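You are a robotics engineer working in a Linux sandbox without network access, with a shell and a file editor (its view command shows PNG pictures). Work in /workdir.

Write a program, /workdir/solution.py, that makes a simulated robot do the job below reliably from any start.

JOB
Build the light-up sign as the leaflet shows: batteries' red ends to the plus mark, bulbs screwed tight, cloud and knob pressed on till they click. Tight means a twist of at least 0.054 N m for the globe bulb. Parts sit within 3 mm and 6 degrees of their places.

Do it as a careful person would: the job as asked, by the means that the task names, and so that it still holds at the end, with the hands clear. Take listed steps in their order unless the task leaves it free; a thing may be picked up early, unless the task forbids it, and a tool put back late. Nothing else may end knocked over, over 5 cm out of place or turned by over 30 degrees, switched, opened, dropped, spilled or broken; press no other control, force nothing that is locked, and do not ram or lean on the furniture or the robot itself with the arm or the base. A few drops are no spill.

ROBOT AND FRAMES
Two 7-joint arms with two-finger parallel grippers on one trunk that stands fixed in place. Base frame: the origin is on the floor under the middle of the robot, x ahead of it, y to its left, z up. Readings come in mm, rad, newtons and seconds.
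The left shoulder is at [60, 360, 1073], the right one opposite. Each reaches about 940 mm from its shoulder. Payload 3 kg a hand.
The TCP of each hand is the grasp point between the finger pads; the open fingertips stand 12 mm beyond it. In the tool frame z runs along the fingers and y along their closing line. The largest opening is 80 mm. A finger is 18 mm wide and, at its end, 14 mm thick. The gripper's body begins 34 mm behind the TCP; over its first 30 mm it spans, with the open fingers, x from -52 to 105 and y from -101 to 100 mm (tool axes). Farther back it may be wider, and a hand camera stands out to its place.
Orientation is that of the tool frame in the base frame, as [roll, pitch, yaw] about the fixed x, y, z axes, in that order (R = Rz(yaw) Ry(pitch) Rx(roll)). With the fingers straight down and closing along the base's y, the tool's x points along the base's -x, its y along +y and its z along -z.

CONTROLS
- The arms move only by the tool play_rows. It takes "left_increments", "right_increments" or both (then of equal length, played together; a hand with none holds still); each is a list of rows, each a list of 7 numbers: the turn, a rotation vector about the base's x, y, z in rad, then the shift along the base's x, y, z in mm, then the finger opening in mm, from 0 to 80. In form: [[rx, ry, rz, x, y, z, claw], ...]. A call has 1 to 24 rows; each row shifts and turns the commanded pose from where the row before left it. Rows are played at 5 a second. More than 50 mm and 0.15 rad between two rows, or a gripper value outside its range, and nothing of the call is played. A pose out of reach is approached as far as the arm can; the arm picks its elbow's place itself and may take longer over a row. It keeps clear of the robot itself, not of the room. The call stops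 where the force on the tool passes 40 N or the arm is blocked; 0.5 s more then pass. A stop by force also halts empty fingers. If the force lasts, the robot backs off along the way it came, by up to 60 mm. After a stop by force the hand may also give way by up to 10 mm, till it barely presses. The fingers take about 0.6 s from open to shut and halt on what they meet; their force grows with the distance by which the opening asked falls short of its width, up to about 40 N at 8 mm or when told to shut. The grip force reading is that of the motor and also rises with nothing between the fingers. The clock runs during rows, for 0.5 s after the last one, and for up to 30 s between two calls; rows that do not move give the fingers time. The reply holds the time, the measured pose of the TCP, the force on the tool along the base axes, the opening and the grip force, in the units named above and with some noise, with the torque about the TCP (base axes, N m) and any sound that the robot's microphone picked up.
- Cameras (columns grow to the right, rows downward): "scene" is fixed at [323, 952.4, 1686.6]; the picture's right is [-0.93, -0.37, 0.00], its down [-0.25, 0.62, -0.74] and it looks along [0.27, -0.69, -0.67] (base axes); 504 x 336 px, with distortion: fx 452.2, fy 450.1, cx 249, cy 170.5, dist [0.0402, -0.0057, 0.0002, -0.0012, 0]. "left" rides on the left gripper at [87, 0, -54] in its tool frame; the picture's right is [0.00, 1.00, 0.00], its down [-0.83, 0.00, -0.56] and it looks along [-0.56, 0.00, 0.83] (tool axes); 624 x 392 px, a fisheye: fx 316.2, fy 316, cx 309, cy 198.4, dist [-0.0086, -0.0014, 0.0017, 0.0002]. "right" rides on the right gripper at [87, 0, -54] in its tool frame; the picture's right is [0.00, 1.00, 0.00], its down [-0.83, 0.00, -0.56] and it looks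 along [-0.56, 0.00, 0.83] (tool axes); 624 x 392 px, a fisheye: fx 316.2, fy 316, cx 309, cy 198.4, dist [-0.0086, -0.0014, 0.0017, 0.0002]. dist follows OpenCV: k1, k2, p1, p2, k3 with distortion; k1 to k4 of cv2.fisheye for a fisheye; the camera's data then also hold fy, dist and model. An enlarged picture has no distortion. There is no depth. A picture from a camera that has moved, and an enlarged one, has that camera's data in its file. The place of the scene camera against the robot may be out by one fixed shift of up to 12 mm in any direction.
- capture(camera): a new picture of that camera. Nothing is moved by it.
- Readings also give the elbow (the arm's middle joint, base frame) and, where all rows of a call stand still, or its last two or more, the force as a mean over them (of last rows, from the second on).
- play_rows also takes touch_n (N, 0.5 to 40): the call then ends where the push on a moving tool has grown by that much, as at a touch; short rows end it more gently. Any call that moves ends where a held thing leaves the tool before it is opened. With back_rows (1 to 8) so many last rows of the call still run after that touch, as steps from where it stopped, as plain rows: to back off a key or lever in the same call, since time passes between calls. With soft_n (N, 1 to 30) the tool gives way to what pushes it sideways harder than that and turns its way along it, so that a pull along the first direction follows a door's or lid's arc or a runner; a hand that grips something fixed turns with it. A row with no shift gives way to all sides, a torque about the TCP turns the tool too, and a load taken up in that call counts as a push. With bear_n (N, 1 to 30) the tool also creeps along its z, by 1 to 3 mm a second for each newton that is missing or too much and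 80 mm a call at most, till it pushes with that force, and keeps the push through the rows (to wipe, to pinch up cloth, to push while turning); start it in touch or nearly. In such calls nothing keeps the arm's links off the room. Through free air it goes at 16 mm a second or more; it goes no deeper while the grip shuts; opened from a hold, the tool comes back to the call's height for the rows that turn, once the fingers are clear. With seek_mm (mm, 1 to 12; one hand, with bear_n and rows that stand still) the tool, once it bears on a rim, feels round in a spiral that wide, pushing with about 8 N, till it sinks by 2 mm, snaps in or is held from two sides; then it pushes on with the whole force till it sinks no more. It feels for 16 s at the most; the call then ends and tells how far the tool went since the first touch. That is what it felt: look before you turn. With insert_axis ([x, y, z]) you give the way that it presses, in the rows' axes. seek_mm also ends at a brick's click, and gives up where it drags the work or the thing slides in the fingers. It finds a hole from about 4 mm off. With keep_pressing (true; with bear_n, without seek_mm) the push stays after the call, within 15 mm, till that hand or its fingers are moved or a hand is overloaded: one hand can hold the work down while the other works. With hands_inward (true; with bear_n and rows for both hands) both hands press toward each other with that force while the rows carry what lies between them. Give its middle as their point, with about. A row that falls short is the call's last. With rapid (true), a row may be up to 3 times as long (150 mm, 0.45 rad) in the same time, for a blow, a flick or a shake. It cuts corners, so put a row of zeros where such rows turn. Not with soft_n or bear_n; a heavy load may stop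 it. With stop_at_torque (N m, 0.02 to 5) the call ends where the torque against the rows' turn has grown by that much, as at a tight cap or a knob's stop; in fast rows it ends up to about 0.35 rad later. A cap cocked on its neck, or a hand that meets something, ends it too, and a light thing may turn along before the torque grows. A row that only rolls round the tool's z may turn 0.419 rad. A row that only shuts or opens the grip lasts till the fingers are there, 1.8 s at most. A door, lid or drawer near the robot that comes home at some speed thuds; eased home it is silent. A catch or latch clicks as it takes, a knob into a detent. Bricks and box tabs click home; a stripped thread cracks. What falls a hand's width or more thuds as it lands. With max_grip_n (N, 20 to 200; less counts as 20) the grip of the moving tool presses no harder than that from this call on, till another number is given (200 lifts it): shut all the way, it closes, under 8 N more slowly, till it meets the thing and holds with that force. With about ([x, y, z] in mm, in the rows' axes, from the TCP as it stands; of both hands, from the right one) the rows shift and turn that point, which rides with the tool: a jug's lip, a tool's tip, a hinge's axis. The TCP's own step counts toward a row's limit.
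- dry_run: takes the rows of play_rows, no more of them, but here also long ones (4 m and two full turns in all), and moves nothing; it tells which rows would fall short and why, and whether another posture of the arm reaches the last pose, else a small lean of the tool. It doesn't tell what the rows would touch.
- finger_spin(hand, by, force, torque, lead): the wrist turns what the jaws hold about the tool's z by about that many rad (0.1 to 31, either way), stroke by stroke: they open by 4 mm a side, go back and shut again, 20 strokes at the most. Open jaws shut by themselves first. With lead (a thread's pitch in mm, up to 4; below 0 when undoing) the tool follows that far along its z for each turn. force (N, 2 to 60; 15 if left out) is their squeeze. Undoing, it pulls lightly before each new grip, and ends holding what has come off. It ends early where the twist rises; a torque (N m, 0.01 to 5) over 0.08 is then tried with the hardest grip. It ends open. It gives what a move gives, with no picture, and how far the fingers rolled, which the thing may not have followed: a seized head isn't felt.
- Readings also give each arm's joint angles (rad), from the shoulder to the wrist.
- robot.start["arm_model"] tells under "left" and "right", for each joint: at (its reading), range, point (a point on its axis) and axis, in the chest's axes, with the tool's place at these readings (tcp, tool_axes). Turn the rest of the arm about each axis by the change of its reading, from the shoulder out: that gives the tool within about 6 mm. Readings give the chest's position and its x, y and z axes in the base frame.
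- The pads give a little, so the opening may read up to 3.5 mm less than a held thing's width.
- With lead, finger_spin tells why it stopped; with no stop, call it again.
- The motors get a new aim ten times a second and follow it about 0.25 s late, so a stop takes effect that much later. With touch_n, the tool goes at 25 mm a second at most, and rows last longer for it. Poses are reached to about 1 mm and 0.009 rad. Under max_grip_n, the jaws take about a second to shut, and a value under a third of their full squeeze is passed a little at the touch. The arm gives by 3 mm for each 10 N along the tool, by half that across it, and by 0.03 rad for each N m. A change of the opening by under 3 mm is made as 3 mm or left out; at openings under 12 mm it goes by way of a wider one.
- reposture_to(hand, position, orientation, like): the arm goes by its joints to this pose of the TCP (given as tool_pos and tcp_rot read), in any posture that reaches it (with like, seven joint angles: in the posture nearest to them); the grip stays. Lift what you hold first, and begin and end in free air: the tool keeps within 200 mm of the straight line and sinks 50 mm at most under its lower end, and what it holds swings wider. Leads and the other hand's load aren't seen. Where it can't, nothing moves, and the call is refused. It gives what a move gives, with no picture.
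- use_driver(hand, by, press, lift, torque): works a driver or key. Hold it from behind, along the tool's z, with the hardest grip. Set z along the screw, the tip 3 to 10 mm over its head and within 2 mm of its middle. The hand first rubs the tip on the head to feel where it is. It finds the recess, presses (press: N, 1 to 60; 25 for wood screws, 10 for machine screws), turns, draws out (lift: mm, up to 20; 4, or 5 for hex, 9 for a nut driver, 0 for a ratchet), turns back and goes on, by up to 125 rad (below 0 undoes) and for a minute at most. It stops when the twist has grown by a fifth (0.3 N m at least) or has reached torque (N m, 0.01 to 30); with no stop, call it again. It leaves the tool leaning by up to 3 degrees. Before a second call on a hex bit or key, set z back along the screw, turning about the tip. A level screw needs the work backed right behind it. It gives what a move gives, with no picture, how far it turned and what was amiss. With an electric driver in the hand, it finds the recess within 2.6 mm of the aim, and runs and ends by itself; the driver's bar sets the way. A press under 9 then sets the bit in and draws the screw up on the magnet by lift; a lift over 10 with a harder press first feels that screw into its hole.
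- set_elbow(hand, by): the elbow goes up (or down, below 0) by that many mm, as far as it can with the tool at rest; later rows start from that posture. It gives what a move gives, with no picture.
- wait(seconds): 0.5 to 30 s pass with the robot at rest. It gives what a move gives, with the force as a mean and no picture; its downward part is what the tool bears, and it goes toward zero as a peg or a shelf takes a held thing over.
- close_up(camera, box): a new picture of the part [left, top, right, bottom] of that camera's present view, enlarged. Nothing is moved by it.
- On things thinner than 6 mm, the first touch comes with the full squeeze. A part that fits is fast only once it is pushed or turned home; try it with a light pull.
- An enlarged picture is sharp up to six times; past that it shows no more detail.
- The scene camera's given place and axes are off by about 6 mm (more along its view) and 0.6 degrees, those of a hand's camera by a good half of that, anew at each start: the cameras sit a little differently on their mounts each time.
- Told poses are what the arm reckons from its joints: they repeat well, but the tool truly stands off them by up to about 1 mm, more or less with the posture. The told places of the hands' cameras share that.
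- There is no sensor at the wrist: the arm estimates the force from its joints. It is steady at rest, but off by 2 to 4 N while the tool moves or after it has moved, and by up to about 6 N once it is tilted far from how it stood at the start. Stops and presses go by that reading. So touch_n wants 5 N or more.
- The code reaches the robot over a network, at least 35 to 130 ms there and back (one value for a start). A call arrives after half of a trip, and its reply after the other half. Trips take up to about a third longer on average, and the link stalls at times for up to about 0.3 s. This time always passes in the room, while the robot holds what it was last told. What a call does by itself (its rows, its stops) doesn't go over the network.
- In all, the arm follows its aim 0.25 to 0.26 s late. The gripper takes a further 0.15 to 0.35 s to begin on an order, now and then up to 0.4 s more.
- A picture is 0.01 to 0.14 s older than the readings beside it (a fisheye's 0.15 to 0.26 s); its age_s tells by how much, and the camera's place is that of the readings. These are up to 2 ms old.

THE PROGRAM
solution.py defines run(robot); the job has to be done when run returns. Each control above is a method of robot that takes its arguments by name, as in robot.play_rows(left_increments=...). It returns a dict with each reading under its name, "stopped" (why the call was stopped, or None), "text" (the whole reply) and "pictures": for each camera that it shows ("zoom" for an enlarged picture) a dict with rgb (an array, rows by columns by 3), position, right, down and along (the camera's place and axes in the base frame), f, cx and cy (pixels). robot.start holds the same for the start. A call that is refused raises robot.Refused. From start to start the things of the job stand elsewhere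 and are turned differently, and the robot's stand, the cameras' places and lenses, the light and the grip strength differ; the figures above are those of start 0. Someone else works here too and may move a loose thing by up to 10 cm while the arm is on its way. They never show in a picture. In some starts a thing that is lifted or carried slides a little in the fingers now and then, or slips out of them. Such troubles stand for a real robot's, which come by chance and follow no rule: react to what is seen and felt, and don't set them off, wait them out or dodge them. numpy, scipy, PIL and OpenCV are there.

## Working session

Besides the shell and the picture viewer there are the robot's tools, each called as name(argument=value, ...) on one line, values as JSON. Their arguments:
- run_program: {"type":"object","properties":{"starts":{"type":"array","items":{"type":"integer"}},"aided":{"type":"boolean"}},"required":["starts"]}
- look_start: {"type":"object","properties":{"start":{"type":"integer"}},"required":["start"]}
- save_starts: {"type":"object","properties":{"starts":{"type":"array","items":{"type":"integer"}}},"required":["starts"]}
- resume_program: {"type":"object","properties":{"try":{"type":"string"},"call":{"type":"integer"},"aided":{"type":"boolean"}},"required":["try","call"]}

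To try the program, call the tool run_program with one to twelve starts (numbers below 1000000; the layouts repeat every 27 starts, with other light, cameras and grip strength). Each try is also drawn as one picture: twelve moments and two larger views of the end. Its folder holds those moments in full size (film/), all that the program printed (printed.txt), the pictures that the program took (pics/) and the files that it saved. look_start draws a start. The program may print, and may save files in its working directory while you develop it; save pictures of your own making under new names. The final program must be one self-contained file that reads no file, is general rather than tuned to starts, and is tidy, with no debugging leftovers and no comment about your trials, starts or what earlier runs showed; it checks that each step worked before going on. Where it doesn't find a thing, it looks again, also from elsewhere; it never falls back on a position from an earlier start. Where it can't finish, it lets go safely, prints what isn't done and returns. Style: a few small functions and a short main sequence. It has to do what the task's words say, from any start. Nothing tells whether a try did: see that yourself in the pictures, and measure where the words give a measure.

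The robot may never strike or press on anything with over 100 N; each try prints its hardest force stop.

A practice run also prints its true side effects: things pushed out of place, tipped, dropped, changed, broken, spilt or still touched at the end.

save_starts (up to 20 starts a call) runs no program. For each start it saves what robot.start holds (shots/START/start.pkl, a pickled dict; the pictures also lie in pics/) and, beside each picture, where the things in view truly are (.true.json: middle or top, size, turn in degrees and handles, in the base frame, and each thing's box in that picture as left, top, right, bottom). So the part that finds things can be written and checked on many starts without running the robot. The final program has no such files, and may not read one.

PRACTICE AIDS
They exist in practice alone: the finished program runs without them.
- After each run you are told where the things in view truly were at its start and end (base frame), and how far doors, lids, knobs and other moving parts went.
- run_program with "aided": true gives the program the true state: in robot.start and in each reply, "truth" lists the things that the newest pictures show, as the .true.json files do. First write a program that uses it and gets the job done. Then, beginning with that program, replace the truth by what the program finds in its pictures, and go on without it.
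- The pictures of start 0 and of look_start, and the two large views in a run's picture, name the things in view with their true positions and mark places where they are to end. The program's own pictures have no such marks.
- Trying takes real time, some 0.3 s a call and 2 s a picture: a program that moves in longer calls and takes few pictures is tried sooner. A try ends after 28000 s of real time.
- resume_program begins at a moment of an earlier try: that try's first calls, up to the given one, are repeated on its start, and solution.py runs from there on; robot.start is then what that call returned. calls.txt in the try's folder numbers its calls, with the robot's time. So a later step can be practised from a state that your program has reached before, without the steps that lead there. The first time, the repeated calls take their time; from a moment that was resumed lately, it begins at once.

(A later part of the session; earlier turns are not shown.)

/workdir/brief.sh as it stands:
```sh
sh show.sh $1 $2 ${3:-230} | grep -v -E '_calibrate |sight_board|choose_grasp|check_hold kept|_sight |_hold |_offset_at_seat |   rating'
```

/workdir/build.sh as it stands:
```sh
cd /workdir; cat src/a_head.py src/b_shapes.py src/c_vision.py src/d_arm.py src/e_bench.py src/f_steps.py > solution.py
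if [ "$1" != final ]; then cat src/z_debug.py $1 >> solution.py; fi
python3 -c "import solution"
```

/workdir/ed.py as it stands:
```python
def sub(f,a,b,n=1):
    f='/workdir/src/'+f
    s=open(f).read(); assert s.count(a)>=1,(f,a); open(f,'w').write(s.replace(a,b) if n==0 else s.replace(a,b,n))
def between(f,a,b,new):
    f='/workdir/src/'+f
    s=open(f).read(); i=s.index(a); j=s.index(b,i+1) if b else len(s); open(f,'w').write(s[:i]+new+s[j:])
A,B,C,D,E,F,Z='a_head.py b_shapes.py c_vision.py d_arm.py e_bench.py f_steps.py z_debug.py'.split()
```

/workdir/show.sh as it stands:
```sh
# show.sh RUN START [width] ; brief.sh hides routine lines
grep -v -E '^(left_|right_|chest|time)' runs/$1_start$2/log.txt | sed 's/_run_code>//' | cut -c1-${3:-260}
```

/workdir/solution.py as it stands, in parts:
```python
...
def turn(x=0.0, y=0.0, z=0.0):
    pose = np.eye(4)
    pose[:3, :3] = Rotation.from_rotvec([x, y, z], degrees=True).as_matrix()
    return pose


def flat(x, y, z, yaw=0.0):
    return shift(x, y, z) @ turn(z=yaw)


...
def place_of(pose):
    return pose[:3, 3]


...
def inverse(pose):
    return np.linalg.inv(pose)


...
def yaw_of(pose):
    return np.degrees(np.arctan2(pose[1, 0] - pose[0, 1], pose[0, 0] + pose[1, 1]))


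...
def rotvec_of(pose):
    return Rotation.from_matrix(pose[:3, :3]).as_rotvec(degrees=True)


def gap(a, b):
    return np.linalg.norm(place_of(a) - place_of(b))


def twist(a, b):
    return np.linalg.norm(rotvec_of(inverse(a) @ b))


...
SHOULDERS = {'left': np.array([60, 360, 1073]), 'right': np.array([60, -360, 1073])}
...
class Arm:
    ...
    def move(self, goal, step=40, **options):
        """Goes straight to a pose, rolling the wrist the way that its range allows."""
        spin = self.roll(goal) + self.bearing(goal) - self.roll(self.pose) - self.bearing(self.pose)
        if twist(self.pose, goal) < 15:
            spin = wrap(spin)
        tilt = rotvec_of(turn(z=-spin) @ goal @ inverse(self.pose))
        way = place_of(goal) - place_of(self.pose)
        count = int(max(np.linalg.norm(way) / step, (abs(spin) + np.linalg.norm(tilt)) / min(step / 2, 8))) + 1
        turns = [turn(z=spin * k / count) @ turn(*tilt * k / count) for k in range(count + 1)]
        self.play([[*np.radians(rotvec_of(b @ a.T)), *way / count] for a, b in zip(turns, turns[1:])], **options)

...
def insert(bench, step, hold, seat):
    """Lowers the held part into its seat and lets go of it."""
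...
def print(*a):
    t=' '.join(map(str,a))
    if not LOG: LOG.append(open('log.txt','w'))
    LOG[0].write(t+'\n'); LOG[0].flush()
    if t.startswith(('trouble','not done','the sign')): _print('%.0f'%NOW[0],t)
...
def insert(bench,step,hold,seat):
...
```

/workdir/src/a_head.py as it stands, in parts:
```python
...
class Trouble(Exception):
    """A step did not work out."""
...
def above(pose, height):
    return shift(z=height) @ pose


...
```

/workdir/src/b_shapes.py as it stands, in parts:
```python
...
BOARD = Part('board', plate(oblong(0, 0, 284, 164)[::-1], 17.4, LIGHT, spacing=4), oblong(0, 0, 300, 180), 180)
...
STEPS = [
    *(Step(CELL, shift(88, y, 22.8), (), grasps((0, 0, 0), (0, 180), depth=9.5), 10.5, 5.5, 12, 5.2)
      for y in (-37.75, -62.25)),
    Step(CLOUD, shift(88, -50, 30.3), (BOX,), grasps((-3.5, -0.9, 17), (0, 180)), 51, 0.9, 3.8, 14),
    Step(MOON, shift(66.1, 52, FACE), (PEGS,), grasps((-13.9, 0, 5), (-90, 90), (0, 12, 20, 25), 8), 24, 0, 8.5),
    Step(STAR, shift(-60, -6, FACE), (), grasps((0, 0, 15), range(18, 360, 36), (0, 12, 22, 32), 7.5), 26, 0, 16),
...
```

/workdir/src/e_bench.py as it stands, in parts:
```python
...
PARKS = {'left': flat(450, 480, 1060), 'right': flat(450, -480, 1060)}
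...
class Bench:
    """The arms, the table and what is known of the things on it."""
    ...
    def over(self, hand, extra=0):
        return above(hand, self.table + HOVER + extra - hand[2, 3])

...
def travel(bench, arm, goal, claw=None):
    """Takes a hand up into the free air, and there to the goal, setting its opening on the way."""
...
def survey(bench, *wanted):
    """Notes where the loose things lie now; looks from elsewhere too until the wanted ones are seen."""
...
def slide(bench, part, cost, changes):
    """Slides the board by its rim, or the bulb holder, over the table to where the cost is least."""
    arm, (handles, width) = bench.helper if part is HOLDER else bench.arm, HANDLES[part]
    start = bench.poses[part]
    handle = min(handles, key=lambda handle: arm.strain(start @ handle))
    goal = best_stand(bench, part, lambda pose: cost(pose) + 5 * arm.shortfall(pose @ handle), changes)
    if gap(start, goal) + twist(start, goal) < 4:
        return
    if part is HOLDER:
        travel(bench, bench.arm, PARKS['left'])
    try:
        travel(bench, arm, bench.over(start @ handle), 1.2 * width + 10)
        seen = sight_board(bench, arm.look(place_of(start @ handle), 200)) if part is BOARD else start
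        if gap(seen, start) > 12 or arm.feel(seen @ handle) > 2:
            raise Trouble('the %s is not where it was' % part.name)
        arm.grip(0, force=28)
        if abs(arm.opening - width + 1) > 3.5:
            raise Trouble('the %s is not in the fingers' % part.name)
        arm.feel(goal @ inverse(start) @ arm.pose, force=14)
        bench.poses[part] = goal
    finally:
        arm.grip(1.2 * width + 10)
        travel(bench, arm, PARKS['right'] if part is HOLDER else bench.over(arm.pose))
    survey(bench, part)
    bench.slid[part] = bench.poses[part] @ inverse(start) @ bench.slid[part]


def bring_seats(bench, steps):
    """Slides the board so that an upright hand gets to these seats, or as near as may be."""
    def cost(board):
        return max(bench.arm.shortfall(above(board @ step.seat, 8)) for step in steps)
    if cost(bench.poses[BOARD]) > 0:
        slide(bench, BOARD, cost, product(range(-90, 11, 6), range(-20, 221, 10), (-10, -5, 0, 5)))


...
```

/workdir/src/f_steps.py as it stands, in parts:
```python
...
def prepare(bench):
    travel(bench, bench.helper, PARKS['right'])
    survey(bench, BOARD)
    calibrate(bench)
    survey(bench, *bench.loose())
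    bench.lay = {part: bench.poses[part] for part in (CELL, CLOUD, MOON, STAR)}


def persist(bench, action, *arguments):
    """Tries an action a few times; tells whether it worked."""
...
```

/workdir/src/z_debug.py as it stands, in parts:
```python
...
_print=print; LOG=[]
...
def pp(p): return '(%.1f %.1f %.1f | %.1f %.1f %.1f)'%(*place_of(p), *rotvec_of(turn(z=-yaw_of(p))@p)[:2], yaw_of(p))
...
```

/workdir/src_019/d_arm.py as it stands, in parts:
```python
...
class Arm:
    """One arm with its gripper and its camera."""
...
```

```bash
cd /workdir && ls runs | tail -30; sh brief.sh 022 145 | tail -90
```

```text
019_start109
019_start110
019_start111
019_start112
019_start113
019_start114
019_start115
019_start116
019_start117
019_start120
019_start121
020_start135
020_start136
020_start138
020_start140
020_start142
020_start143
021_start136
021_start137
021_start139
021_start141
021_start142
021_start144
021_start146
021_start147
022_start139
022_start145
022_start146
022_start147
022_start148
48.3 survey board(778 75 -84) holder(796 -142 97) rest(614 100 69) star(786 345 68) cloud(588 211 -80) moon(647 312 -71) knob(607 33 -0) battery(595 107 -111) [1.0s]
52.9 sight cloud (588.4 211.9 739.8 | 0.0 0.0 -79.8) [0.3s]
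59.6 shut_on True 50.2 of 51.0 at (587.8 214.9 757.5 | 0.2 0.1 -80.0) [0.0s]
59.6 take cloud hold (3.3 1.2 -17.7 | -0.2 -0.1 -0.5) op 50.2 [0.1s]
72.8 insert cloud at (0.5 -0.7 0.4 | 0.2 -0.3 -0.0) [0.3s]
75.9 offset_at_seat 1.15 [0.2s]
   87.7 fit_part>fit_part>press (737.6 -17.1 796.3 | 0.2 0.1 -84.8) F[-1.3  0.7 22.7] op 0.0: heard: snap
87.7 press z 12.2 F [-1.3, 0.7, 22.7] [0.0s]
93.0 survey board(777 75 -84) holder(795 -142 97) rest(613 100 68) star(786 346 68) moon(647 312 -71) knob(605 35 -0) battery(594 107 -111) [0.9s]
93.0 best_stand board (777.5 74.7 739.8 | 0.0 0.0 -84.3) -> (753.5 124.7 739.8 | 0.0 0.0 -94.3) cost 12.3 [0.2s]
   105.8 slide>feel>move (683.6 73.0 765.7 | 0.3 -0.3 -88.6) F[-1.3  0.3  0.8] op 7.8: stopped in row 8 (left hand): the force on the tool passed its limit at 40 N (the readings are from after the stop); the commanded pose is now 
117.4 survey board(754 122 -95) holder(796 -142 97) rest(613 100 69) star(786 346 68) moon(647 313 -71) knob(607 34 0) battery(594 107 -111) [0.7s]
124.1 sight moon (646.0 312.2 739.8 | 0.0 0.0 -70.6) [0.3s]
131.5 shut_on False 0.0 of 24.0 at (639.8 324.7 754.5 | 0.1 11.9 -160.5) [0.0s]
trouble: the moon is not well in the fingers
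142.2 survey board(754 122 -95) holder(796 -142 97) rest(613 100 69) star(786 346 68) moon(624 384 -71) knob(607 34 -0) battery(594 108 -110) [1.6s]
142.2 best_stand board (754.2 122.1 739.8 | 0.0 0.0 -94.6) -> (754.2 122.1 739.8 | 0.0 0.0 -94.6) cost 13.7 [0.2s]
150.2 sight moon (624.6 385.3 739.8 | 0.0 0.0 -72.5) [0.3s]
156.7 shut_on True 23.5 of 24.0 at (617.6 397.3 755.5 | -0.2 11.9 -162.4) [0.0s]
156.7 take moon hold (1.5 13.9 -15.7 | -11.8 -0.8 87.3) op 23.5 [0.1s]
trouble: INJECTED drop of moon at 0.64
173.5 survey board(754 122 -95) holder(795 -141 97) rest(613 100 69) star(786 345 68) moon(752 167 -103) knob(607 34 -0) battery(594 108 -112) [1.8s]
173.5 best_stand board (753.8 122.2 739.8 | 0.0 0.0 -94.6) -> (753.8 122.2 739.8 | 0.0 0.0 -94.6) cost 13.3 [0.2s]
182.9 sight moon (737.4 167.0 764.1 | -12.2 -15.6 -95.5) [2.0s]
194.4 shut_on True 51.0 of 52.0 at (739.2 168.7 777.2 | 0.1 -0.1 -115.5) [0.0s]
   206.3 put_back>feel>move (625.3 385.3 756.8 | 0.4 -0.2 -92.6) F[0.8 0.2 0.5] op 50.8: stopped in row 1 (left hand): TOUCH
208.8 retrieve (625.4 385.3 756.8 | 0.4 -0.2 -92.6) [0.0s]
trouble: the moon lay askew
214.7 survey board(754 122 -95) holder(796 -141 97) rest(613 100 69) star(786 345 68) moon(630 383 -65) knob(607 34 -0) battery(594 107 -112) [0.7s]
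214.7 best_stand board (753.9 122.2 739.8 | 0.0 0.0 -94.6) -> (753.9 122.2 739.8 | 0.0 0.0 -94.6) cost 13.4 [0.2s]
221.7 sight moon (629.2 382.3 739.8 | 0.0 0.0 -66.7) [0.2s]
227.9 shut_on True 23.3 of 24.0 at (620.9 394.0 754.8 | 0.1 12.4 -156.7) [0.0s]
227.9 take moon hold (1.5 13.9 -15.0 | -12.4 -0.5 87.3) op 23.3 [0.1s]
245.2 insert moon at (0.5 -0.4 0.5 | -0.0 -0.3 2.5) [0.3s]
248.8 offset_at_seat 0.54 [0.2s]
255.5 survey board(754 122 -95) holder(796 -141 97) rest(613 100 68) star(786 346 68) knob(607 34 -0) battery(594 108 -112) [0.7s]
259.9 sight star (785.4 345.4 739.8 | 0.0 0.0 67.9) [0.2s]
265.7 shut_on True 24.4 of 26.0 at (785.8 345.3 762.0 | -0.0 -0.2 -58.1) [0.0s]
265.7 take star hold (0.1 -0.2 -22.2 | 0.2 -0.2 125.8) op 24.4 [0.1s]
trouble: INJECTED drop of star at 0.87
278.8 survey board(754 123 -95) holder(796 -141 97) rest(613 100 69) star(755 203 52) knob(607 34 -0) battery(594 108 -111) [1.2s]
283.9 sight star (756.9 204.2 771.3 | -0.0 0.1 52.0) [2.3s]
294.0 shut_on True 24.4 of 26.0 at (757.0 204.4 792.9 | -0.0 0.2 -146.3) [0.0s]
305.4 retrieve (786.3 345.8 761.8 | -0.0 -0.3 -130.0) [0.0s]
trouble: the star lay askew
312.2 survey board(754 122 -95) holder(796 -141 97) rest(613 100 69) star(787 346 68) knob(607 34 -0) battery(594 108 -111) [0.7s]
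316.5 sight star (786.7 345.2 739.8 | 0.0 0.0 68.5) [0.1s]
323.5 shut_on True 24.4 of 26.0 at (787.2 345.8 762.0 | 0.0 0.1 -57.4) [0.0s]
323.5 take star hold (0.5 -0.3 -22.2 | -0.1 0.1 125.8) op 24.4 [0.1s]
trouble: INJECTED drop of star at 0.45
335.9 survey board(754 123 -95) holder(795 -141 97) rest(613 100 69) star(772 275 62) knob(607 34 -0) battery(593 108 -110) [1.7s]
342.2 sight star (770.1 274.6 760.1 | -8.7 13.1 61.4) [2.4s]
352.3 shut_on True 24.4 of 26.0 at (769.6 281.4 783.0 | 0.1 12.2 79.5) [0.0s]
364.3 retrieve (786.3 347.1 764.9 | 0.2 11.8 86.5) [0.0s]
trouble: the star lay askew
370.3 survey board(754 122 -95) holder(796 -141 97) rest(613 100 69) star(787 344 66) knob(607 34 -0) battery(594 108 -111) [0.7s]
374.6 sight star (786.5 344.0 739.8 | 0.0 0.0 66.6) [0.2s]
380.4 shut_on True 24.6 of 26.0 at (786.2 345.1 761.3 | -0.1 0.1 -59.7) [0.0s]
380.4 take star hold (1.4 -0.1 -21.5 | -0.1 -0.0 126.2) op 24.6 [0.1s]
trouble: INJECTED drop of star at 0.49
401.7 survey board(754 123 -95) holder(796 -141 97) rest(613 100 68) star(767 268 61) knob(607 34 -0) battery(594 107 -112) [2.9s]
407.7 sight star (767.9 269.3 761.4 | -8.5 14.7 61.6) [2.1s]
   412.2 retrieve>travel>move (765.7 267.5 844.3 | 0.1 31.7 -47.2) F[1.5 2.1 0.9] op 38.4: left hand out of reach, approached as far as the arm can: row 8 (row 8: the arm is stretched; short by 1.0 mm and 0.122 rad)
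   414.2 retrieve>travel>move (764.3 267.4 844.3 | 0.1 31.7 -46.4) F[0.3 1.9 0.7] op 38.4: left hand out of reach, approached as far as the arm can: row 1 (row 1: the arm is stretched; short by 2.0 mm and 0.122 rad)
trouble: the hand does not get there
429.6 survey board(754 123 -95) holder(796 -141 97) rest(613 100 69) star(768 268 61) knob(607 33 -0) battery(594 107 -112) [3.2s]
435.6 sight star (767.9 269.4 761.6 | -8.4 14.7 61.6) [1.8s]
   439.8 retrieve>travel>move (764.5 267.2 844.4 | 0.0 31.9 -47.0) F[-0.1  0.6  1. ] op 37.6: left hand out of reach, approached as far as the arm can: row 8 (row 8: the arm is stretched; short by 1.0 mm and 0.122 rad)
   441.6 retrieve>travel>move (763.8 267.2 844.6 | -0.1 32.0 -46.6) F[-0.2  0.7  1.2] op 37.6: left hand out of reach, approached as far as the arm can: row 1 (row 1: the arm is stretched; short by 1.0 mm and 0.122 rad)
trouble: the hand does not get there
454.7 survey board(754 123 -95) holder(796 -141 97) rest(613 100 69) star(767 268 61) knob(607 34 -0) battery(594 108 -111) [2.8s]
460.7 sight star (768.0 269.1 761.2 | -8.4 14.7 61.6) [2.0s]
   465.1 retrieve>travel>move (764.4 267.0 844.4 | 0.0 32.0 -47.1) F[1.2 1.9 0.8] op 37.6: left hand out of reach, approached as far as the arm can: row 8 (row 8: the arm is stretched; short by 1.0 mm and 0.105 rad)
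   466.8 retrieve>travel>move (763.5 267.4 844.3 | -0.0 32.1 -46.6) F[0.  1.8 0.2] op 37.6: left hand out of reach, approached as far as the arm can: row 1 (row 1: the arm is stretched; short by 1.0 mm and 0.122 rad)
trouble: the hand does not get there
480.3 survey board(754 122 -95) holder(796 -141 97) rest(613 100 69) star(768 268 61) knob(607 33 -0) battery(594 108 -111) [2.6s]
486.1 sight star (768.1 269.1 761.7 | -8.5 14.8 61.6) [2.2s]
   490.7 retrieve>travel>move (764.6 268.6 844.2 | 0.2 31.9 -46.0) F[-0.1  1.1  0.6] op 37.8: left hand out of reach, approached as far as the arm can: row 8 (row 8: the arm is stretched; short by 1.0 mm and 0.105 rad)
   492.4 retrieve>travel>move (763.7 268.8 844.3 | 0.3 31.9 -45.1) F[0.5 1.5 0.8] op 37.8: left hand out of reach, approached as far as the arm can: row 1 (row 1: the arm is stretched; short by 2.0 mm and 0.122 rad)
trouble: the hand does not get there
505.8 survey board(754 122 -95) holder(795 -142 97) rest(613 100 69) star(767 268 61) knob(607 33 -0) battery(593 108 -110) [3.0s]
511.7 sight star (768.1 269.4 761.6 | -8.4 14.7 61.6) [2.2s]
   516.3 retrieve>travel>move (766.2 268.1 845.5 | 0.2 31.9 -47.6) F[1.1 1.6 0.9] op 38.0: left hand out of reach, approached as far as the arm can: row 8 (row 8: the arm is stretched; short by 1.0 mm and 0.122 rad)
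   518.0 retrieve>travel>move (765.2 268.1 846.3 | 0.3 31.8 -46.7) F[1.3 0.4 0.6] op 38.0: left hand out of reach, approached as far as the arm can: row 1 (row 1: the arm is stretched; short by 1.0 mm and 0.122 rad)
trouble: the hand does not get there
522.6 survey board(754 122 -95) holder(796 -142 97) rest(613 100 69) star(767 268 61) knob(607 33 -0) battery(594 107 -111) [1.5s]
522.6 best_stand board (754.0 122.5 739.8 | 0.0 0.0 -94.6) -> (777.2 75.1 739.8 | 0.0 0.0 -84.2) cost 0.0 [0.1s]
   538.3 slide>feel>move (692.8 50.1 766.1 | 0.1 0.3 -84.4) F[-0.6  1.7  2.1] op 7.8: stopped in row 14 (left hand): the force on the tool passed its limit at 40 N (the readings are from after the stop); the commanded pose is now 
549.1 survey board(777 77 -84) holder(796 -141 97) rest(612 100 69) star(763 246 65) knob(607 34 -0) battery(593 107 -111) [1.2s]
not done: star, bulb, bulb, bulb, bulb, bulb, knob
```

```bash
cd /workdir && cp -r src src_022 && python3 - <<'EOF'
from ed import *
sub(D,"""        tilt = rotvec_of(turn(z=-spin) @ goal @ inverse(self.pose))
        way = place_of(goal) - place_of(self.pose)
        count = int(max(np.linalg.norm(way) / step, (abs(spin) + np.linalg.norm(tilt)) / min(step / 2, 8))) + 1
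        turns = [turn(z=spin * k / count) @ turn(*tilt * k / count) for k in range(count + 1)]
""","""        lean, last_lean = (rotvec_of(hand @ turn(z=-yaw_of(hand))) for hand in (self.pose, goal))
        way, tilt = place_of(goal) - place_of(self.pose), last_lean - lean
        count = int(max(np.linalg.norm(way) / step, (abs(spin) + np.linalg.norm(tilt)) / min(step / 2, 8))) + 1
        turns = [turn(*lean + share * tilt) @ turn(z=share * spin) for share in np.linspace(0, 1, count + 1)]
""")
EOF
sh build.sh && python3 - <<'EOF'
import sys; sys.path.insert(0,'/workdir')
import solution as S, numpy as np
from scipy.spatial.transform import Rotation
rng=np.random.default_rng(0)
class A(S.Arm):
    def __init__(s): s.shoulder=S.SHOULDERS['left']
    def play(s,rows,**o): s.rows=rows
a=A(); worst=0; big=0
for i in range(500):
    a.pose=S.flat(*rng.uniform([500,-100,800],[850,400,1000]),rng.uniform(-180,180))@S.turn(y=rng.choice([0,12,32]))
    g=S.flat(*rng.uniform([500,-100,800],[850,400,1000]),rng.uniform(-180,180))@S.turn(y=rng.choice([0,12,32]))
    a.move(g); p=a.pose.copy()
    for r in a.rows:
        p[:3,:3]=Rotation.from_rotvec(r[:3]).as_matrix()@p[:3,:3]; p[:3,3]+=r[3:6]; big=max(big,np.linalg.norm(r[:3]))
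    worst=max(worst,S.gap(p,g)+S.twist(p,g))
print(worst,big)
EOF
grep -h "40 N" runs/019*/log.txt runs/02[012]*/log.txt | cut -c1-420 | head -30
```

```text
3.0010254595686702e-12 0.13946491455751622
   1111.8 slide>feel>move (667.5 185.6 766.5 | 0.3 -0.0 -91.8) F[-1.4 -3.1  1.1] op 7.7: stopped in row 4 (left hand): the force on the tool passed its limit at 40 N (the readings are from after the stop); the commanded pose is now the measured one
   1117.3 slide>feel>move (701.5 79.6 766.3 | 0.1 0.1 -91.2) F[-3.   2.   0.2] op 7.7: stopped in row 24 (left hand): the force on the tool passed its limit at 40 N (the readings are from after the stop); the commanded pose is now the measured one
   1119.4 slide>feel>move (710.4 51.9 766.6 | 0.2 0.1 -91.5) F[-1.6  1.1  0.8] op 7.7: stopped in row 8 (left hand): the force on the tool passed its limit at 40 N (the readings are from after the stop); the commanded pose is now the measured one
   1109.9 slide>feel>move (684.7 113.7 765.9 | 0.1 0.4 -89.9) F[-0.2 -0.5 -2.4] op 8.2: stopped in row 19 (left hand): the force on the tool passed its limit at 40 N (the readings are from after the stop); the commanded pose is now the measured one
   279.9 put_back>feel>move (616.4 360.4 756.8 | -0.1 -0.1 -136.9) F[ 0.1 -2.  -0.1] op 50.2: stopped in row 19 (left hand): the force on the tool passed its limit at 40 N (the readings are from after the stop); the commanded pose is now the measured one
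   772.4 slide>feel>move (679.5 59.8 765.4 | 0.1 0.2 -93.3) F[-2.6  2.2  0.6] op 7.8: stopped in row 8 (left hand): the force on the tool passed its limit at 40 N (the readings are from after the stop); the commanded pose is now the measured one
   105.8 slide>feel>move (683.6 73.0 765.7 | 0.3 -0.3 -88.6) F[-1.3  0.3  0.8] op 7.8: stopped in row 8 (left hand): the force on the tool passed its limit at 40 N (the readings are from after the stop); the commanded pose is now the measured one
   538.3 slide>feel>move (692.8 50.1 766.1 | 0.1 0.3 -84.4) F[-0.6  1.7  2.1] op 7.8: stopped in row 14 (left hand): the force on the tool passed its limit at 40 N (the readings are from after the stop); the commanded pose is now the measured one
```

```bash
cd /workdir && ls runs/022_start145 | grep -v -E 'jpg|pkl' ; grep -n -E ' (9[5-9]|10[0-9]|11[0-2])\.[0-9] ' runs/022_start145/calls.txt | cut -c1-330 | head -30; head -3 runs/022_start145/calls.txt | cut -c1-300; cat runs/022_start145/printed.txt | tail -5
```

```text
calls.txt
film
film.png
log.txt
pics
printed.txt
solution.py
55:55 97.1 s play_rows
56:56 98.0 s play_rows
57:57 98.2 s close_up
58:58 102.2 s play_rows
59:59 103.7 s play_rows
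60:60 105.8 s play_rows
61:61 108.2 s play_rows
62:62 109.7 s play_rows
63:63 111.5 s play_rows
64:64 112.4 s play_rows
1 1.8 s play_rows
2 2.7 s play_rows
3 4.3 s play_rows
442 trouble: the hand does not get there
468 trouble: the hand does not get there
493 trouble: the hand does not get there
519 trouble: the hand does not get there
554 not done: star, bulb, bulb, bulb, bulb, bulb, knob
```

```bash
cd /workdir && cat > src/y_slide.py <<'EOF'


# ---- slide test (dev)
_feel=Arm.feel; LIFT=[0]; STOPS={}
def feel(self,goal,step=5,force=7):
    if force==14:
        z=self.pose[2,3]; f=self.reply['left_force']; r=_feel(self,above(goal,LIFT[0]),step,force)
        _print('lift',LIFT[0],'z %.1f -> %.1f'%(z-BENCH[0].table,self.pose[2,3]-BENCH[0].table),'op %.1f'%self.opening,f,self.reply['left_force'],'left %.1f'%r); return r
    return _feel(self,goal,step,force)
Arm.feel=feel
_n2=Arm.note
def note(self,reply):
    _n2(self,reply)
    if reply.get('stopped') and BENCH: _print('   stop',LIFT[0],'%.1f'%(self.pose[2,3]-BENCH[0].table),reply['left_force'],str(reply['stopped'])[:75])
Arm.note=note
BENCH=[]
def run(robot):
    b=Bench(robot); prepare(b); BENCH.append(b)
    for lift in (0,1.0,0,1.0,0,1.0):
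        LIFT[0]=lift
        persist(b,bring_seats,STEPS[3:])
        persist(b,slide_back,BOARD)
EOF
sh build.sh src/y_slide.py
```

```text
(no output)
```

run_program(starts=[145,109,113])

```text
start 145: the program ran to its end; ended at 344 s after 202 calls; force stops 1, the hardest at 40 N; side effects: none; picture: runs/023_start145/film.png
truly, at the start (base frame, mm): sign board middle [779.0, 76.0, 757.0], turned -84.0 degrees; large star middle [793.0, 347.0, 751.0], turned -76.0 degrees; crescent moon middle [644.0, 318.0, 745.0], turned -71.0 degrees; globe bulb middle [687.0, -155.0, 767.0], turned -82.0 degrees; globe bulb middle [741.0, -148.0, 767.0], turned -82.0 degrees; globe bulb middle [796.0, -141.0, 767.0], turned -82.0 degrees; globe bulb middle [850.0, -133.0, 767.0], turned -82.0 degrees; globe bulb middle [905.0, -126.0, 767.0], turned -82.0 degrees; small battery middle [595.0, 108.0, 751.0], turned -111.0 degrees; small battery middle [634.0, 93.0, 751.0], turned -111.0 degrees; cloud cover middle [588.0, 212.0, 747.0], turned -80.0 degrees; dimmer knob middle [607.0, 35.0, 748.0], turned -68.0 degrees; battery rest middle [615.0, 100.0, 744.0], turned -111.0 degrees; bulb holder middle [796.0, -141.0, 749.0], turned -82.0 degrees
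truly, at the end (base frame, mm): sign board middle [778.0, 79.0, 757.0], turned -84.0 degrees; large star middle [793.0, 347.0, 751.0], turned -76.0 degrees; crescent moon middle [644.0, 318.0, 745.0], turned -71.0 degrees; globe bulb middle [687.0, -155.0, 767.0], turned -82.0 degrees; globe bulb middle [741.0, -148.0, 767.0], turned -82.0 degrees; globe bulb middle [796.0, -141.0, 767.0], turned -82.0 degrees; globe bulb middle [850.0, -133.0, 767.0], turned -82.0 degrees; globe bulb middle [905.0, -126.0, 767.0], turned -82.0 degrees; small battery middle [594.0, 108.0, 751.0], turned -111.0 degrees; small battery middle [633.0, 92.0, 751.0], turned -111.0 degrees; cloud cover middle [588.0, 212.0, 747.0], turned -80.0 degrees; dimmer knob middle [607.0, 35.0, 748.0], turned -68.0 degrees; battery rest middle [613.0, 100.0, 744.0], turned -111.0 degrees
lift 0 z 26.8 -> 26.7 op 7.8 [0.2, 0.7, 1.2] [0.6, -2.4, 1.7] left 1.2
lift 0 z 26.1 -> 26.1 op 7.8 [-2.3, 0.4, 1.3] [-0.8, 3.1, 0.4] left 0.4
lift 1.0 z 27.1 -> 27.3 op 7.8 [0.0, 0.0, -0.3] [-0.4, -3.0, -0.5] left 1.1
lift 1.0 z 26.9 -> 26.8 op 7.8 [1.2, 1.9, 3.9] [-3.1, 0.7, 0.1] left 1.1
lift 0 z 26.4 -> 26.1 op 7.8 [-1.2, 0.4, 0.4] [0.2, -2.9, 0.5] left 1.4
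   stop 0 26.1 [-0.2, -0.1, 1.6] stopped in row 4 (left hand): the force on the tool passed its limit at 40 
lift 0 z 27.0 -> 26.7 op 7.8 [0.3, 2.8, 1.1] [-2.0, 2.0, 0.3] left 0.5
lift 1.0 z 27.1 -> 27.4 op 7.8 [0.5, 0.2, -0.5] [-0.3, -1.8, 0.0] left 0.9
lift 1.0 z 27.4 -> 27.7 op 7.8 [0.5, 1.0, 0.8] [-2.0, 3.4, 1.2] left 0.9
lift 0 z 26.4 -> 25.9 op 7.8 [-0.8, 0.3, 0.7] [1.5, -2.0, 1.2] left 1.4
lift 0 z 27.3 -> 26.9 op 7.8 [0.2, 0.6, 1.0] [-0.4, 3.4, 0.2] left 0.6
lift 1.0 z 26.5 -> 27.0 op 7.8 [-1.6, 1.0, 2.0] [-0.2, -2.1, -1.9] left 1.0
lift 1.0 z 28.0 -> 28.0 op 7.8 [0.1, 2.7, -0.1] [-0.8, 1.3, 2.0] left 1.1

start 109: the program ran to its end; ended at 340 s after 202 calls; force stops 0; side effects: none; picture: runs/023_start109/film.png
truly, at the start (base frame, mm): sign board middle [771.0, 62.0, 757.0], turned -92.0 degrees; large star middle [772.0, 323.0, 751.0], turned -82.0 degrees; crescent moon middle [621.0, 367.0, 745.0], turned -127.0 degrees; globe bulb middle [623.0, -140.0, 767.0], turned -88.0 degrees; globe bulb middle [678.0, -138.0, 767.0], turned -88.0 degrees; globe bulb middle [733.0, -136.0, 767.0], turned -88.0 degrees; globe bulb middle [788.0, -134.0, 767.0], turned -88.0 degrees; globe bulb middle [843.0, -132.0, 767.0], turned -88.0 degrees; small battery middle [583.0, 34.0, 751.0], turned -85.0 degrees; small battery middle [625.0, 37.0, 751.0], turned -85.0 degrees; cloud cover middle [609.0, 165.0, 747.0], turned -107.0 degrees; dimmer knob middle [579.0, -27.0, 748.0], turned -112.0 degrees; battery rest middle [604.0, 36.0, 744.0], turned -85.0 degrees; bulb holder middle [733.0, -136.0, 749.0], turned -88.0 degrees
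truly, at the end (base frame, mm): sign board middle [771.0, 64.0, 757.0], turned -91.0 degrees; large star middle [772.0, 323.0, 751.0], turned -82.0 degrees; crescent moon middle [621.0, 367.0, 745.0], turned -127.0 degrees; globe bulb middle [623.0, -140.0, 767.0], turned -88.0 degrees; globe bulb middle [678.0, -138.0, 767.0], turned -88.0 degrees; globe bulb middle [733.0, -136.0, 767.0], turned -88.0 degrees; globe bulb middle [788.0, -134.0, 767.0], turned -88.0 degrees; globe bulb middle [843.0, -132.0, 767.0], turned -88.0 degrees; small battery middle [583.0, 34.0, 751.0], turned -85.0 degrees; small battery middle [625.0, 37.0, 751.0], turned -85.0 degrees; cloud cover middle [609.0, 165.0, 747.0], turned -107.0 degrees; dimmer knob middle [579.0, -27.0, 748.0], turned -112.0 degrees; battery rest middle [604.0, 36.0, 744.0], turned -85.0 degrees; bulb holder middle [733.0, -136.0, 749.0], turned -88.0 degrees
lift 0 z 27.2 -> 26.9 op 7.7 [-0.2, -1.3, -0.8] [1.4, -6.5, 0.7] left 0.4
lift 0 z 28.0 -> 27.6 op 7.7 [-1.2, -2.1, -2.5] [1.1, -0.8, -0.1] left 0.9
lift 1.0 z 27.4 -> 27.4 op 7.7 [0.5, -2.5, -1.8] [-1.2, -4.6, -1.0] left 1.2
lift 1.0 z 27.6 -> 28.7 op 7.7 [-4.2, 0.9, 0.2] [0.0, -0.8, -2.2] left 0.9
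lift 0 z 26.7 -> 26.3 op 7.7 [0.4, -2.2, 2.1] [-0.9, -1.1, -0.2] left 0.5
lift 0 z 27.1 -> 26.2 op 7.7 [-1.3, -0.7, 2.2] [0.8, -0.1, 0.1] left 1.2
lift 1.0 z 27.4 -> 28.0 op 7.7 [-0.8, -0.8, 1.0] [-0.5, -2.0, 0.5] left 0.5
lift 1.0 z 26.9 -> 28.2 op 7.7 [-1.1, -2.1, 1.6] [-0.1, -0.4, -0.1] left 0.7
lift 0 z 27.1 -> 27.8 op 7.7 [-0.5, -1.3, 1.9] [2.6, -2.4, -0.4] left 0.8
lift 0 z 26.8 -> 25.9 op 7.7 [0.9, -1.8, 0.8] [-2.6, 0.8, 0.6] left 1.1
lift 1.0 z 27.9 -> 28.5 op 7.7 [0.7, -2.9, -0.1] [2.3, -4.0, -1.6] left 1.4
lift 1.0 z 27.4 -> 27.5 op 7.7 [-0.5, -2.0, -1.2] [0.2, 0.4, -0.1] left 1.0

start 113: the program ran to its end; ended at 385 s after 234 calls; force stops 1, the hardest at 40 N; side effects: none; picture: runs/023_start113/film.png
truly, at the start (base frame, mm): sign board middle [785.0, 77.0, 757.0], turned -85.0 degrees; large star middle [826.0, 342.0, 751.0], turned -90.0 degrees; crescent moon middle [643.0, 365.0, 745.0], turned -105.0 degrees; globe bulb middle [692.0, -122.0, 767.0], turned -95.0 degrees; globe bulb middle [747.0, -127.0, 767.0], turned -95.0 degrees; globe bulb middle [802.0, -132.0, 767.0], turned -95.0 degrees; globe bulb middle [856.0, -137.0, 767.0], turned -95.0 degrees; globe bulb middle [911.0, -142.0, 767.0], turned -95.0 degrees; small battery middle [580.0, 105.0, 751.0], turned -72.0 degrees; small battery middle [620.0, 118.0, 751.0], turned -72.0 degrees; cloud cover middle [612.0, 222.0, 747.0], turned -68.0 degrees; dimmer knob middle [589.0, 40.0, 748.0], turned -117.0 degrees; battery rest middle [600.0, 112.0, 744.0], turned -72.0 degrees; bulb holder middle [802.0, -132.0, 749.0], turned -95.0 degrees
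truly, at the end (base frame, mm): sign board middle [750.0, 110.0, 757.0], turned -103.0 degrees; large star middle [826.0, 342.0, 751.0], turned -90.0 degrees; crescent moon middle [643.0, 365.0, 745.0], turned -105.0 degrees; globe bulb middle [692.0, -122.0, 767.0], turned -95.0 degrees; globe bulb middle [747.0, -127.0, 767.0], turned -95.0 degrees; globe bulb middle [802.0, -132.0, 767.0], turned -95.0 degrees; globe bulb middle [856.0, -137.0, 767.0], turned -95.0 degrees; globe bulb middle [911.0, -142.0, 767.0], turned -95.0 degrees; small battery middle [580.0, 105.0, 751.0], turned -72.0 degrees; small battery middle [620.0, 118.0, 751.0], turned -72.0 degrees; cloud cover middle [612.0, 222.0, 747.0], turned -68.0 degrees; dimmer knob middle [589.0, 40.0, 748.0], turned -117.0 degrees; battery rest middle [600.0, 112.0, 744.0], turned -72.0 degrees
lift 0 z 27.6 -> 27.4 op 7.8 [1.7, -1.7, -1.3] [1.7, -3.6, -1.2] left 0.5
lift 0 z 27.8 -> 27.4 op 7.8 [-1.1, 0.7, -0.4] [-0.5, 3.1, -1.4] left 1.4
lift 1.0 z 27.3 -> 27.7 op 7.8 [1.6, -1.1, -0.6] [4.9, -3.6, -2.0] left 0.8
lift 1.0 z 26.5 -> 26.7 op 7.8 [-0.1, 0.6, -0.7] [0.3, 2.0, -4.1] left 0.8
lift 0 z 26.4 -> 26.4 op 7.8 [0.8, -0.2, 0.1] [2.4, -2.1, -3.0] left 0.4
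lift 0 z 26.3 -> 25.8 op 7.8 [2.5, -1.0, -1.1] [-2.1, 1.4, 0.1] left 1.3
   stop 1.0 29.7 [1.5, -2.7, -0.3] stopped in row 12 (left hand): the held thing left the tool; the commanded 
   stop 1.0 29.6 [1.2, -1.0, -0.6] stopped in row 1 (left hand): the force on the tool passed its limit at 40 
224 trouble: the part slipped out of the fingers
229 trouble: the board is not where it was
234 trouble: the board is not where it was
239 trouble: the board is not where it was
244 trouble: the board is not where it was
249 trouble: the board is not where it was
254 trouble: the board is not where it was
lift 0 z 27.4 -> 26.8 op 7.8 [0.4, -2.1, -1.1] [0.8, -1.0, -2.5] left 0.9
lift 0 z 27.6 -> 28.0 op 7.8 [3.2, 0.1, -1.3] [1.1, -1.0, -1.5] left 0.5
   stop 1.0 29.6 [1.5, -1.0, -0.8] stopped in row 8 (left hand): the held thing left the tool; the commanded p
331 trouble: the part slipped out of the fingers
337 trouble: the board is not where it was
lift 1.0 z 25.8 -> 26.6 op 8.1 [2.1, -0.4, -0.6] [1.2, -0.3, -2.0] left 1.2
lift 1.0 z 27.6 -> 27.6 op 7.8 [2.0, -1.2, -1.3] [2.1, -1.9, -2.3] left 1.1
```

```bash
cd /workdir && python3 - <<'EOF'
from ed import *
sub(E,"""        travel(bench, bench.arm, PARKS['left'])
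    try:
        travel(bench, arm, bench.over(start @ handle), 1.2 * width + 10)
""","""        travel(bench, bench.arm, PARKS['left'])
    held = False
    try:
        travel(bench, arm, bench.over(start @ handle), 1.2 * width + 10)
""")
sub(E,"""        if abs(arm.opening - width + 1) > 3.5:
            raise Trouble('the %s is not in the fingers' % part.name)
""","""        held = abs(arm.opening - width + 1) < 3.5
        if not held:
            raise Trouble('the %s is not in the fingers' % part.name)
""")
sub(E,"""    survey(bench, part)
    bench.slid[part] = bench.poses[part] @ inverse(start) @ bench.slid[part]
""","""        if held:
            survey(bench, part)
            bench.slid[part] = bench.poses[part] @ inverse(start) @ bench.slid[part]
""")
EOF
sed -n '/^def slide(/,/^def bring_seats/p' src/e_bench.py
python3 - <<'EOF'
s=open('/workdir/src/y_slide.py').read()
s=s[:s.index('def run(robot)')]+'''def out(b):
    survey(b,BOARD); bring_seats(b,STEPS[3:])
def run(robot):
    b=Bench(robot); prepare(b); BENCH.append(b)
    for first,second in ((5,0),(0,5),(4,4)):
        for lift,action,args in ((first,out,()),(second,slide_back,(BOARD,))):
            LIFT[0]=lift
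            try: action(b,*args)
            except Trouble as t: print('trouble:',t)
            LIFT[0]=0
            persist(b,action,*args)
        _print('board',pp(b.poses[BOARD]))
'''
open('/workdir/src/y_slide.py','w').write(s)
EOF
sh build.sh src/y_slide.py
```

```text
def slide(bench, part, cost, changes):
    """Slides the board by its rim, or the bulb holder, over the table to where the cost is least."""
    arm, (handles, width) = bench.helper if part is HOLDER else bench.arm, HANDLES[part]
    start = bench.poses[part]
    handle = min(handles, key=lambda handle: arm.strain(start @ handle))
    goal = best_stand(bench, part, lambda pose: cost(pose) + 5 * arm.shortfall(pose @ handle), changes)
    if gap(start, goal) + twist(start, goal) < 4:
        return
    if part is HOLDER:
        travel(bench, bench.arm, PARKS['left'])
    held = False
    try:
        travel(bench, arm, bench.over(start @ handle), 1.2 * width + 10)
        seen = sight_board(bench, arm.look(place_of(start @ handle), 200)) if part is BOARD else start
        if gap(seen, start) > 12 or arm.feel(seen @ handle) > 2:
            raise Trouble('the %s is not where it was' % part.name)
        arm.grip(0, force=28)
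        held = abs(arm.opening - width + 1) < 3.5
        if not held:
            raise Trouble('the %s is not in the fingers' % part.name)
        arm.feel(goal @ inverse(start) @ arm.pose, force=14)
        bench.poses[part] = goal
    finally:
        arm.grip(1.2 * width + 10)
        travel(bench, arm, PARKS['right'] if part is HOLDER else bench.over(arm.pose))
        if held:
            survey(bench, part)
            bench.slid[part] = bench.poses[part] @ inverse(start) @ bench.slid[part]


def bring_seats(bench, steps):
```

run_program(starts=[113,145])

```text
start 113: the program ran to its end; ended at 310 s after 179 calls; force stops 0; side effects: none; picture: runs/024_start113/film.png
truly, at the start (base frame, mm): sign board middle [785.0, 77.0, 757.0], turned -85.0 degrees; large star middle [826.0, 342.0, 751.0], turned -90.0 degrees; crescent moon middle [643.0, 365.0, 745.0], turned -105.0 degrees; globe bulb middle [692.0, -122.0, 767.0], turned -95.0 degrees; globe bulb middle [747.0, -127.0, 767.0], turned -95.0 degrees; globe bulb middle [802.0, -132.0, 767.0], turned -95.0 degrees; globe bulb middle [856.0, -137.0, 767.0], turned -95.0 degrees; globe bulb middle [911.0, -142.0, 767.0], turned -95.0 degrees; small battery middle [580.0, 105.0, 751.0], turned -72.0 degrees; small battery middle [620.0, 118.0, 751.0], turned -72.0 degrees; cloud cover middle [612.0, 222.0, 747.0], turned -68.0 degrees; dimmer knob middle [589.0, 40.0, 748.0], turned -117.0 degrees; battery rest middle [600.0, 112.0, 744.0], turned -72.0 degrees; bulb holder middle [802.0, -132.0, 749.0], turned -95.0 degrees
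truly, at the end (base frame, mm): sign board middle [783.0, 77.0, 757.0], turned -85.0 degrees; large star middle [826.0, 342.0, 751.0], turned -90.0 degrees; crescent moon middle [643.0, 365.0, 745.0], turned -105.0 degrees; globe bulb middle [692.0, -122.0, 767.0], turned -95.0 degrees; globe bulb middle [747.0, -127.0, 767.0], turned -95.0 degrees; globe bulb middle [802.0, -132.0, 767.0], turned -95.0 degrees; globe bulb middle [856.0, -137.0, 767.0], turned -95.0 degrees; globe bulb middle [911.0, -142.0, 767.0], turned -95.0 degrees; small battery middle [580.0, 105.0, 751.0], turned -72.0 degrees; small battery middle [620.0, 118.0, 751.0], turned -72.0 degrees; cloud cover middle [612.0, 222.0, 747.0], turned -68.0 degrees; dimmer knob middle [589.0, 40.0, 748.0], turned -117.0 degrees; battery rest middle [600.0, 112.0, 744.0], turned -72.0 degrees
   stop 5 30.3 [2.7, -0.9, -1.2] stopped in row 7 (left hand): the held thing left the tool; the commanded p
66 trouble: the part slipped out of the fingers
lift 0 z 28.2 -> 27.9 op 7.8 [1.7, -1.0, -0.3] [2.7, -4.5, -1.7] left 1.0
lift 0 z 27.9 -> 27.8 op 7.8 [2.2, -0.3, -0.6] [-1.5, 1.1, -1.4] left 0.8
board (783.6 75.2 741.2 | 0.0 0.0 -85.4)
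lift 0 z 26.2 -> 26.2 op 7.8 [1.6, 0.4, -0.8] [1.5, -2.9, -1.6] left 1.0
lift 0 z 26.8 -> 26.9 op 8.3 [2.0, -0.7, -0.9] [3.1, -1.4, -1.8] left 0.6
lift 5 z 26.7 -> 31.4 op 7.8 [1.3, -0.8, 0.0] [1.2, 1.4, -5.1] left 0.6
board (783.2 73.8 741.2 | 0.0 0.0 -85.4)
   stop 4 30.4 [1.5, -1.7, -1.3] stopped in row 7 (left hand): the held thing left the tool; the commanded p
245 trouble: the part slipped out of the fingers
lift 0 z 27.1 -> 26.9 op 7.8 [0.3, -0.6, -1.2] [4.8, -1.2, -1.7] left 0.7
lift 4 z 26.8 -> 30.7 op 7.8 [0.9, -0.4, 0.4] [0.0, -2.5, -4.4] left 0.2
board (782.4 74.0 741.2 | 0.0 0.0 -85.6)

start 145: the program ran to its end; ended at 277 s after 176 calls; force stops 0; side effects: none; picture: runs/024_start145/film.png
truly, at the start (base frame, mm): sign board middle [779.0, 76.0, 757.0], turned -84.0 degrees; large star middle [793.0, 347.0, 751.0], turned -76.0 degrees; crescent moon middle [644.0, 318.0, 745.0], turned -71.0 degrees; globe bulb middle [687.0, -155.0, 767.0], turned -82.0 degrees; globe bulb middle [741.0, -148.0, 767.0], turned -82.0 degrees; globe bulb middle [796.0, -141.0, 767.0], turned -82.0 degrees; globe bulb middle [850.0, -133.0, 767.0], turned -82.0 degrees; globe bulb middle [905.0, -126.0, 767.0], turned -82.0 degrees; small battery middle [595.0, 108.0, 751.0], turned -111.0 degrees; small battery middle [634.0, 93.0, 751.0], turned -111.0 degrees; cloud cover middle [588.0, 212.0, 747.0], turned -80.0 degrees; dimmer knob middle [607.0, 35.0, 748.0], turned -68.0 degrees; battery rest middle [615.0, 100.0, 744.0], turned -111.0 degrees; bulb holder middle [796.0, -141.0, 749.0], turned -82.0 degrees
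truly, at the end (base frame, mm): sign board middle [775.0, 96.0, 757.0], turned -85.0 degrees; large star middle [793.0, 347.0, 751.0], turned -76.0 degrees; crescent moon middle [644.0, 318.0, 745.0], turned -71.0 degrees; globe bulb middle [687.0, -155.0, 767.0], turned -82.0 degrees; globe bulb middle [741.0, -148.0, 767.0], turned -82.0 degrees; globe bulb middle [796.0, -141.0, 767.0], turned -82.0 degrees; globe bulb middle [850.0, -133.0, 767.0], turned -82.0 degrees; globe bulb middle [905.0, -126.0, 767.0], turned -82.0 degrees; small battery middle [595.0, 108.0, 751.0], turned -111.0 degrees; small battery middle [634.0, 93.0, 751.0], turned -111.0 degrees; cloud cover middle [588.0, 212.0, 747.0], turned -80.0 degrees; dimmer knob middle [607.0, 35.0, 748.0], turned -68.0 degrees; battery rest middle [615.0, 100.0, 744.0], turned -111.0 degrees
   stop 5 32.0 [-0.6, 0.2, 1.7] stopped in row 15 (left hand): the held thing left the tool; the commanded 
68 trouble: the part slipped out of the fingers
lift 0 z 27.2 -> 27.0 op 8.4 [-1.3, 0.2, 1.6] [-1.0, 0.0, -0.2] left 0.7
lift 0 z 26.8 -> 26.6 op 7.8 [-0.5, 0.1, 0.8] [-2.2, -0.4, 1.1] left 0.3
board (776.8 94.2 740.3 | 0.0 0.0 -85.2)
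lift 0 z 27.9 -> 27.2 op 7.8 [-0.6, -0.3, 1.3] [0.3, -3.2, 0.2] left 1.2
lift 0 z 27.0 -> 27.2 op 9.2 [-2.6, 0.4, 1.8] [-2.6, 2.0, 1.7] left 0.7
lift 5 z 26.6 -> 32.3 op 7.8 [-1.6, -0.3, 1.4] [2.4, -0.4, -2.5] left 0.8
board (775.6 94.8 740.3 | 0.0 0.0 -84.6)
lift 4 z 26.9 -> 29.9 op 7.8 [-1.6, -0.2, 1.4] [-1.1, -0.7, -1.4] left 1.2
lift 0 z 27.2 -> 27.2 op 9.2 [0.0, 1.7, 1.7] [-1.2, 0.2, 0.8] left 1.0
lift 4 z 27.4 -> 30.1 op 7.8 [-0.3, 0.8, 1.0] [-0.4, 3.2, -2.2] left 1.3
board (774.3 94.3 740.3 | 0.0 0.0 -84.8)
```

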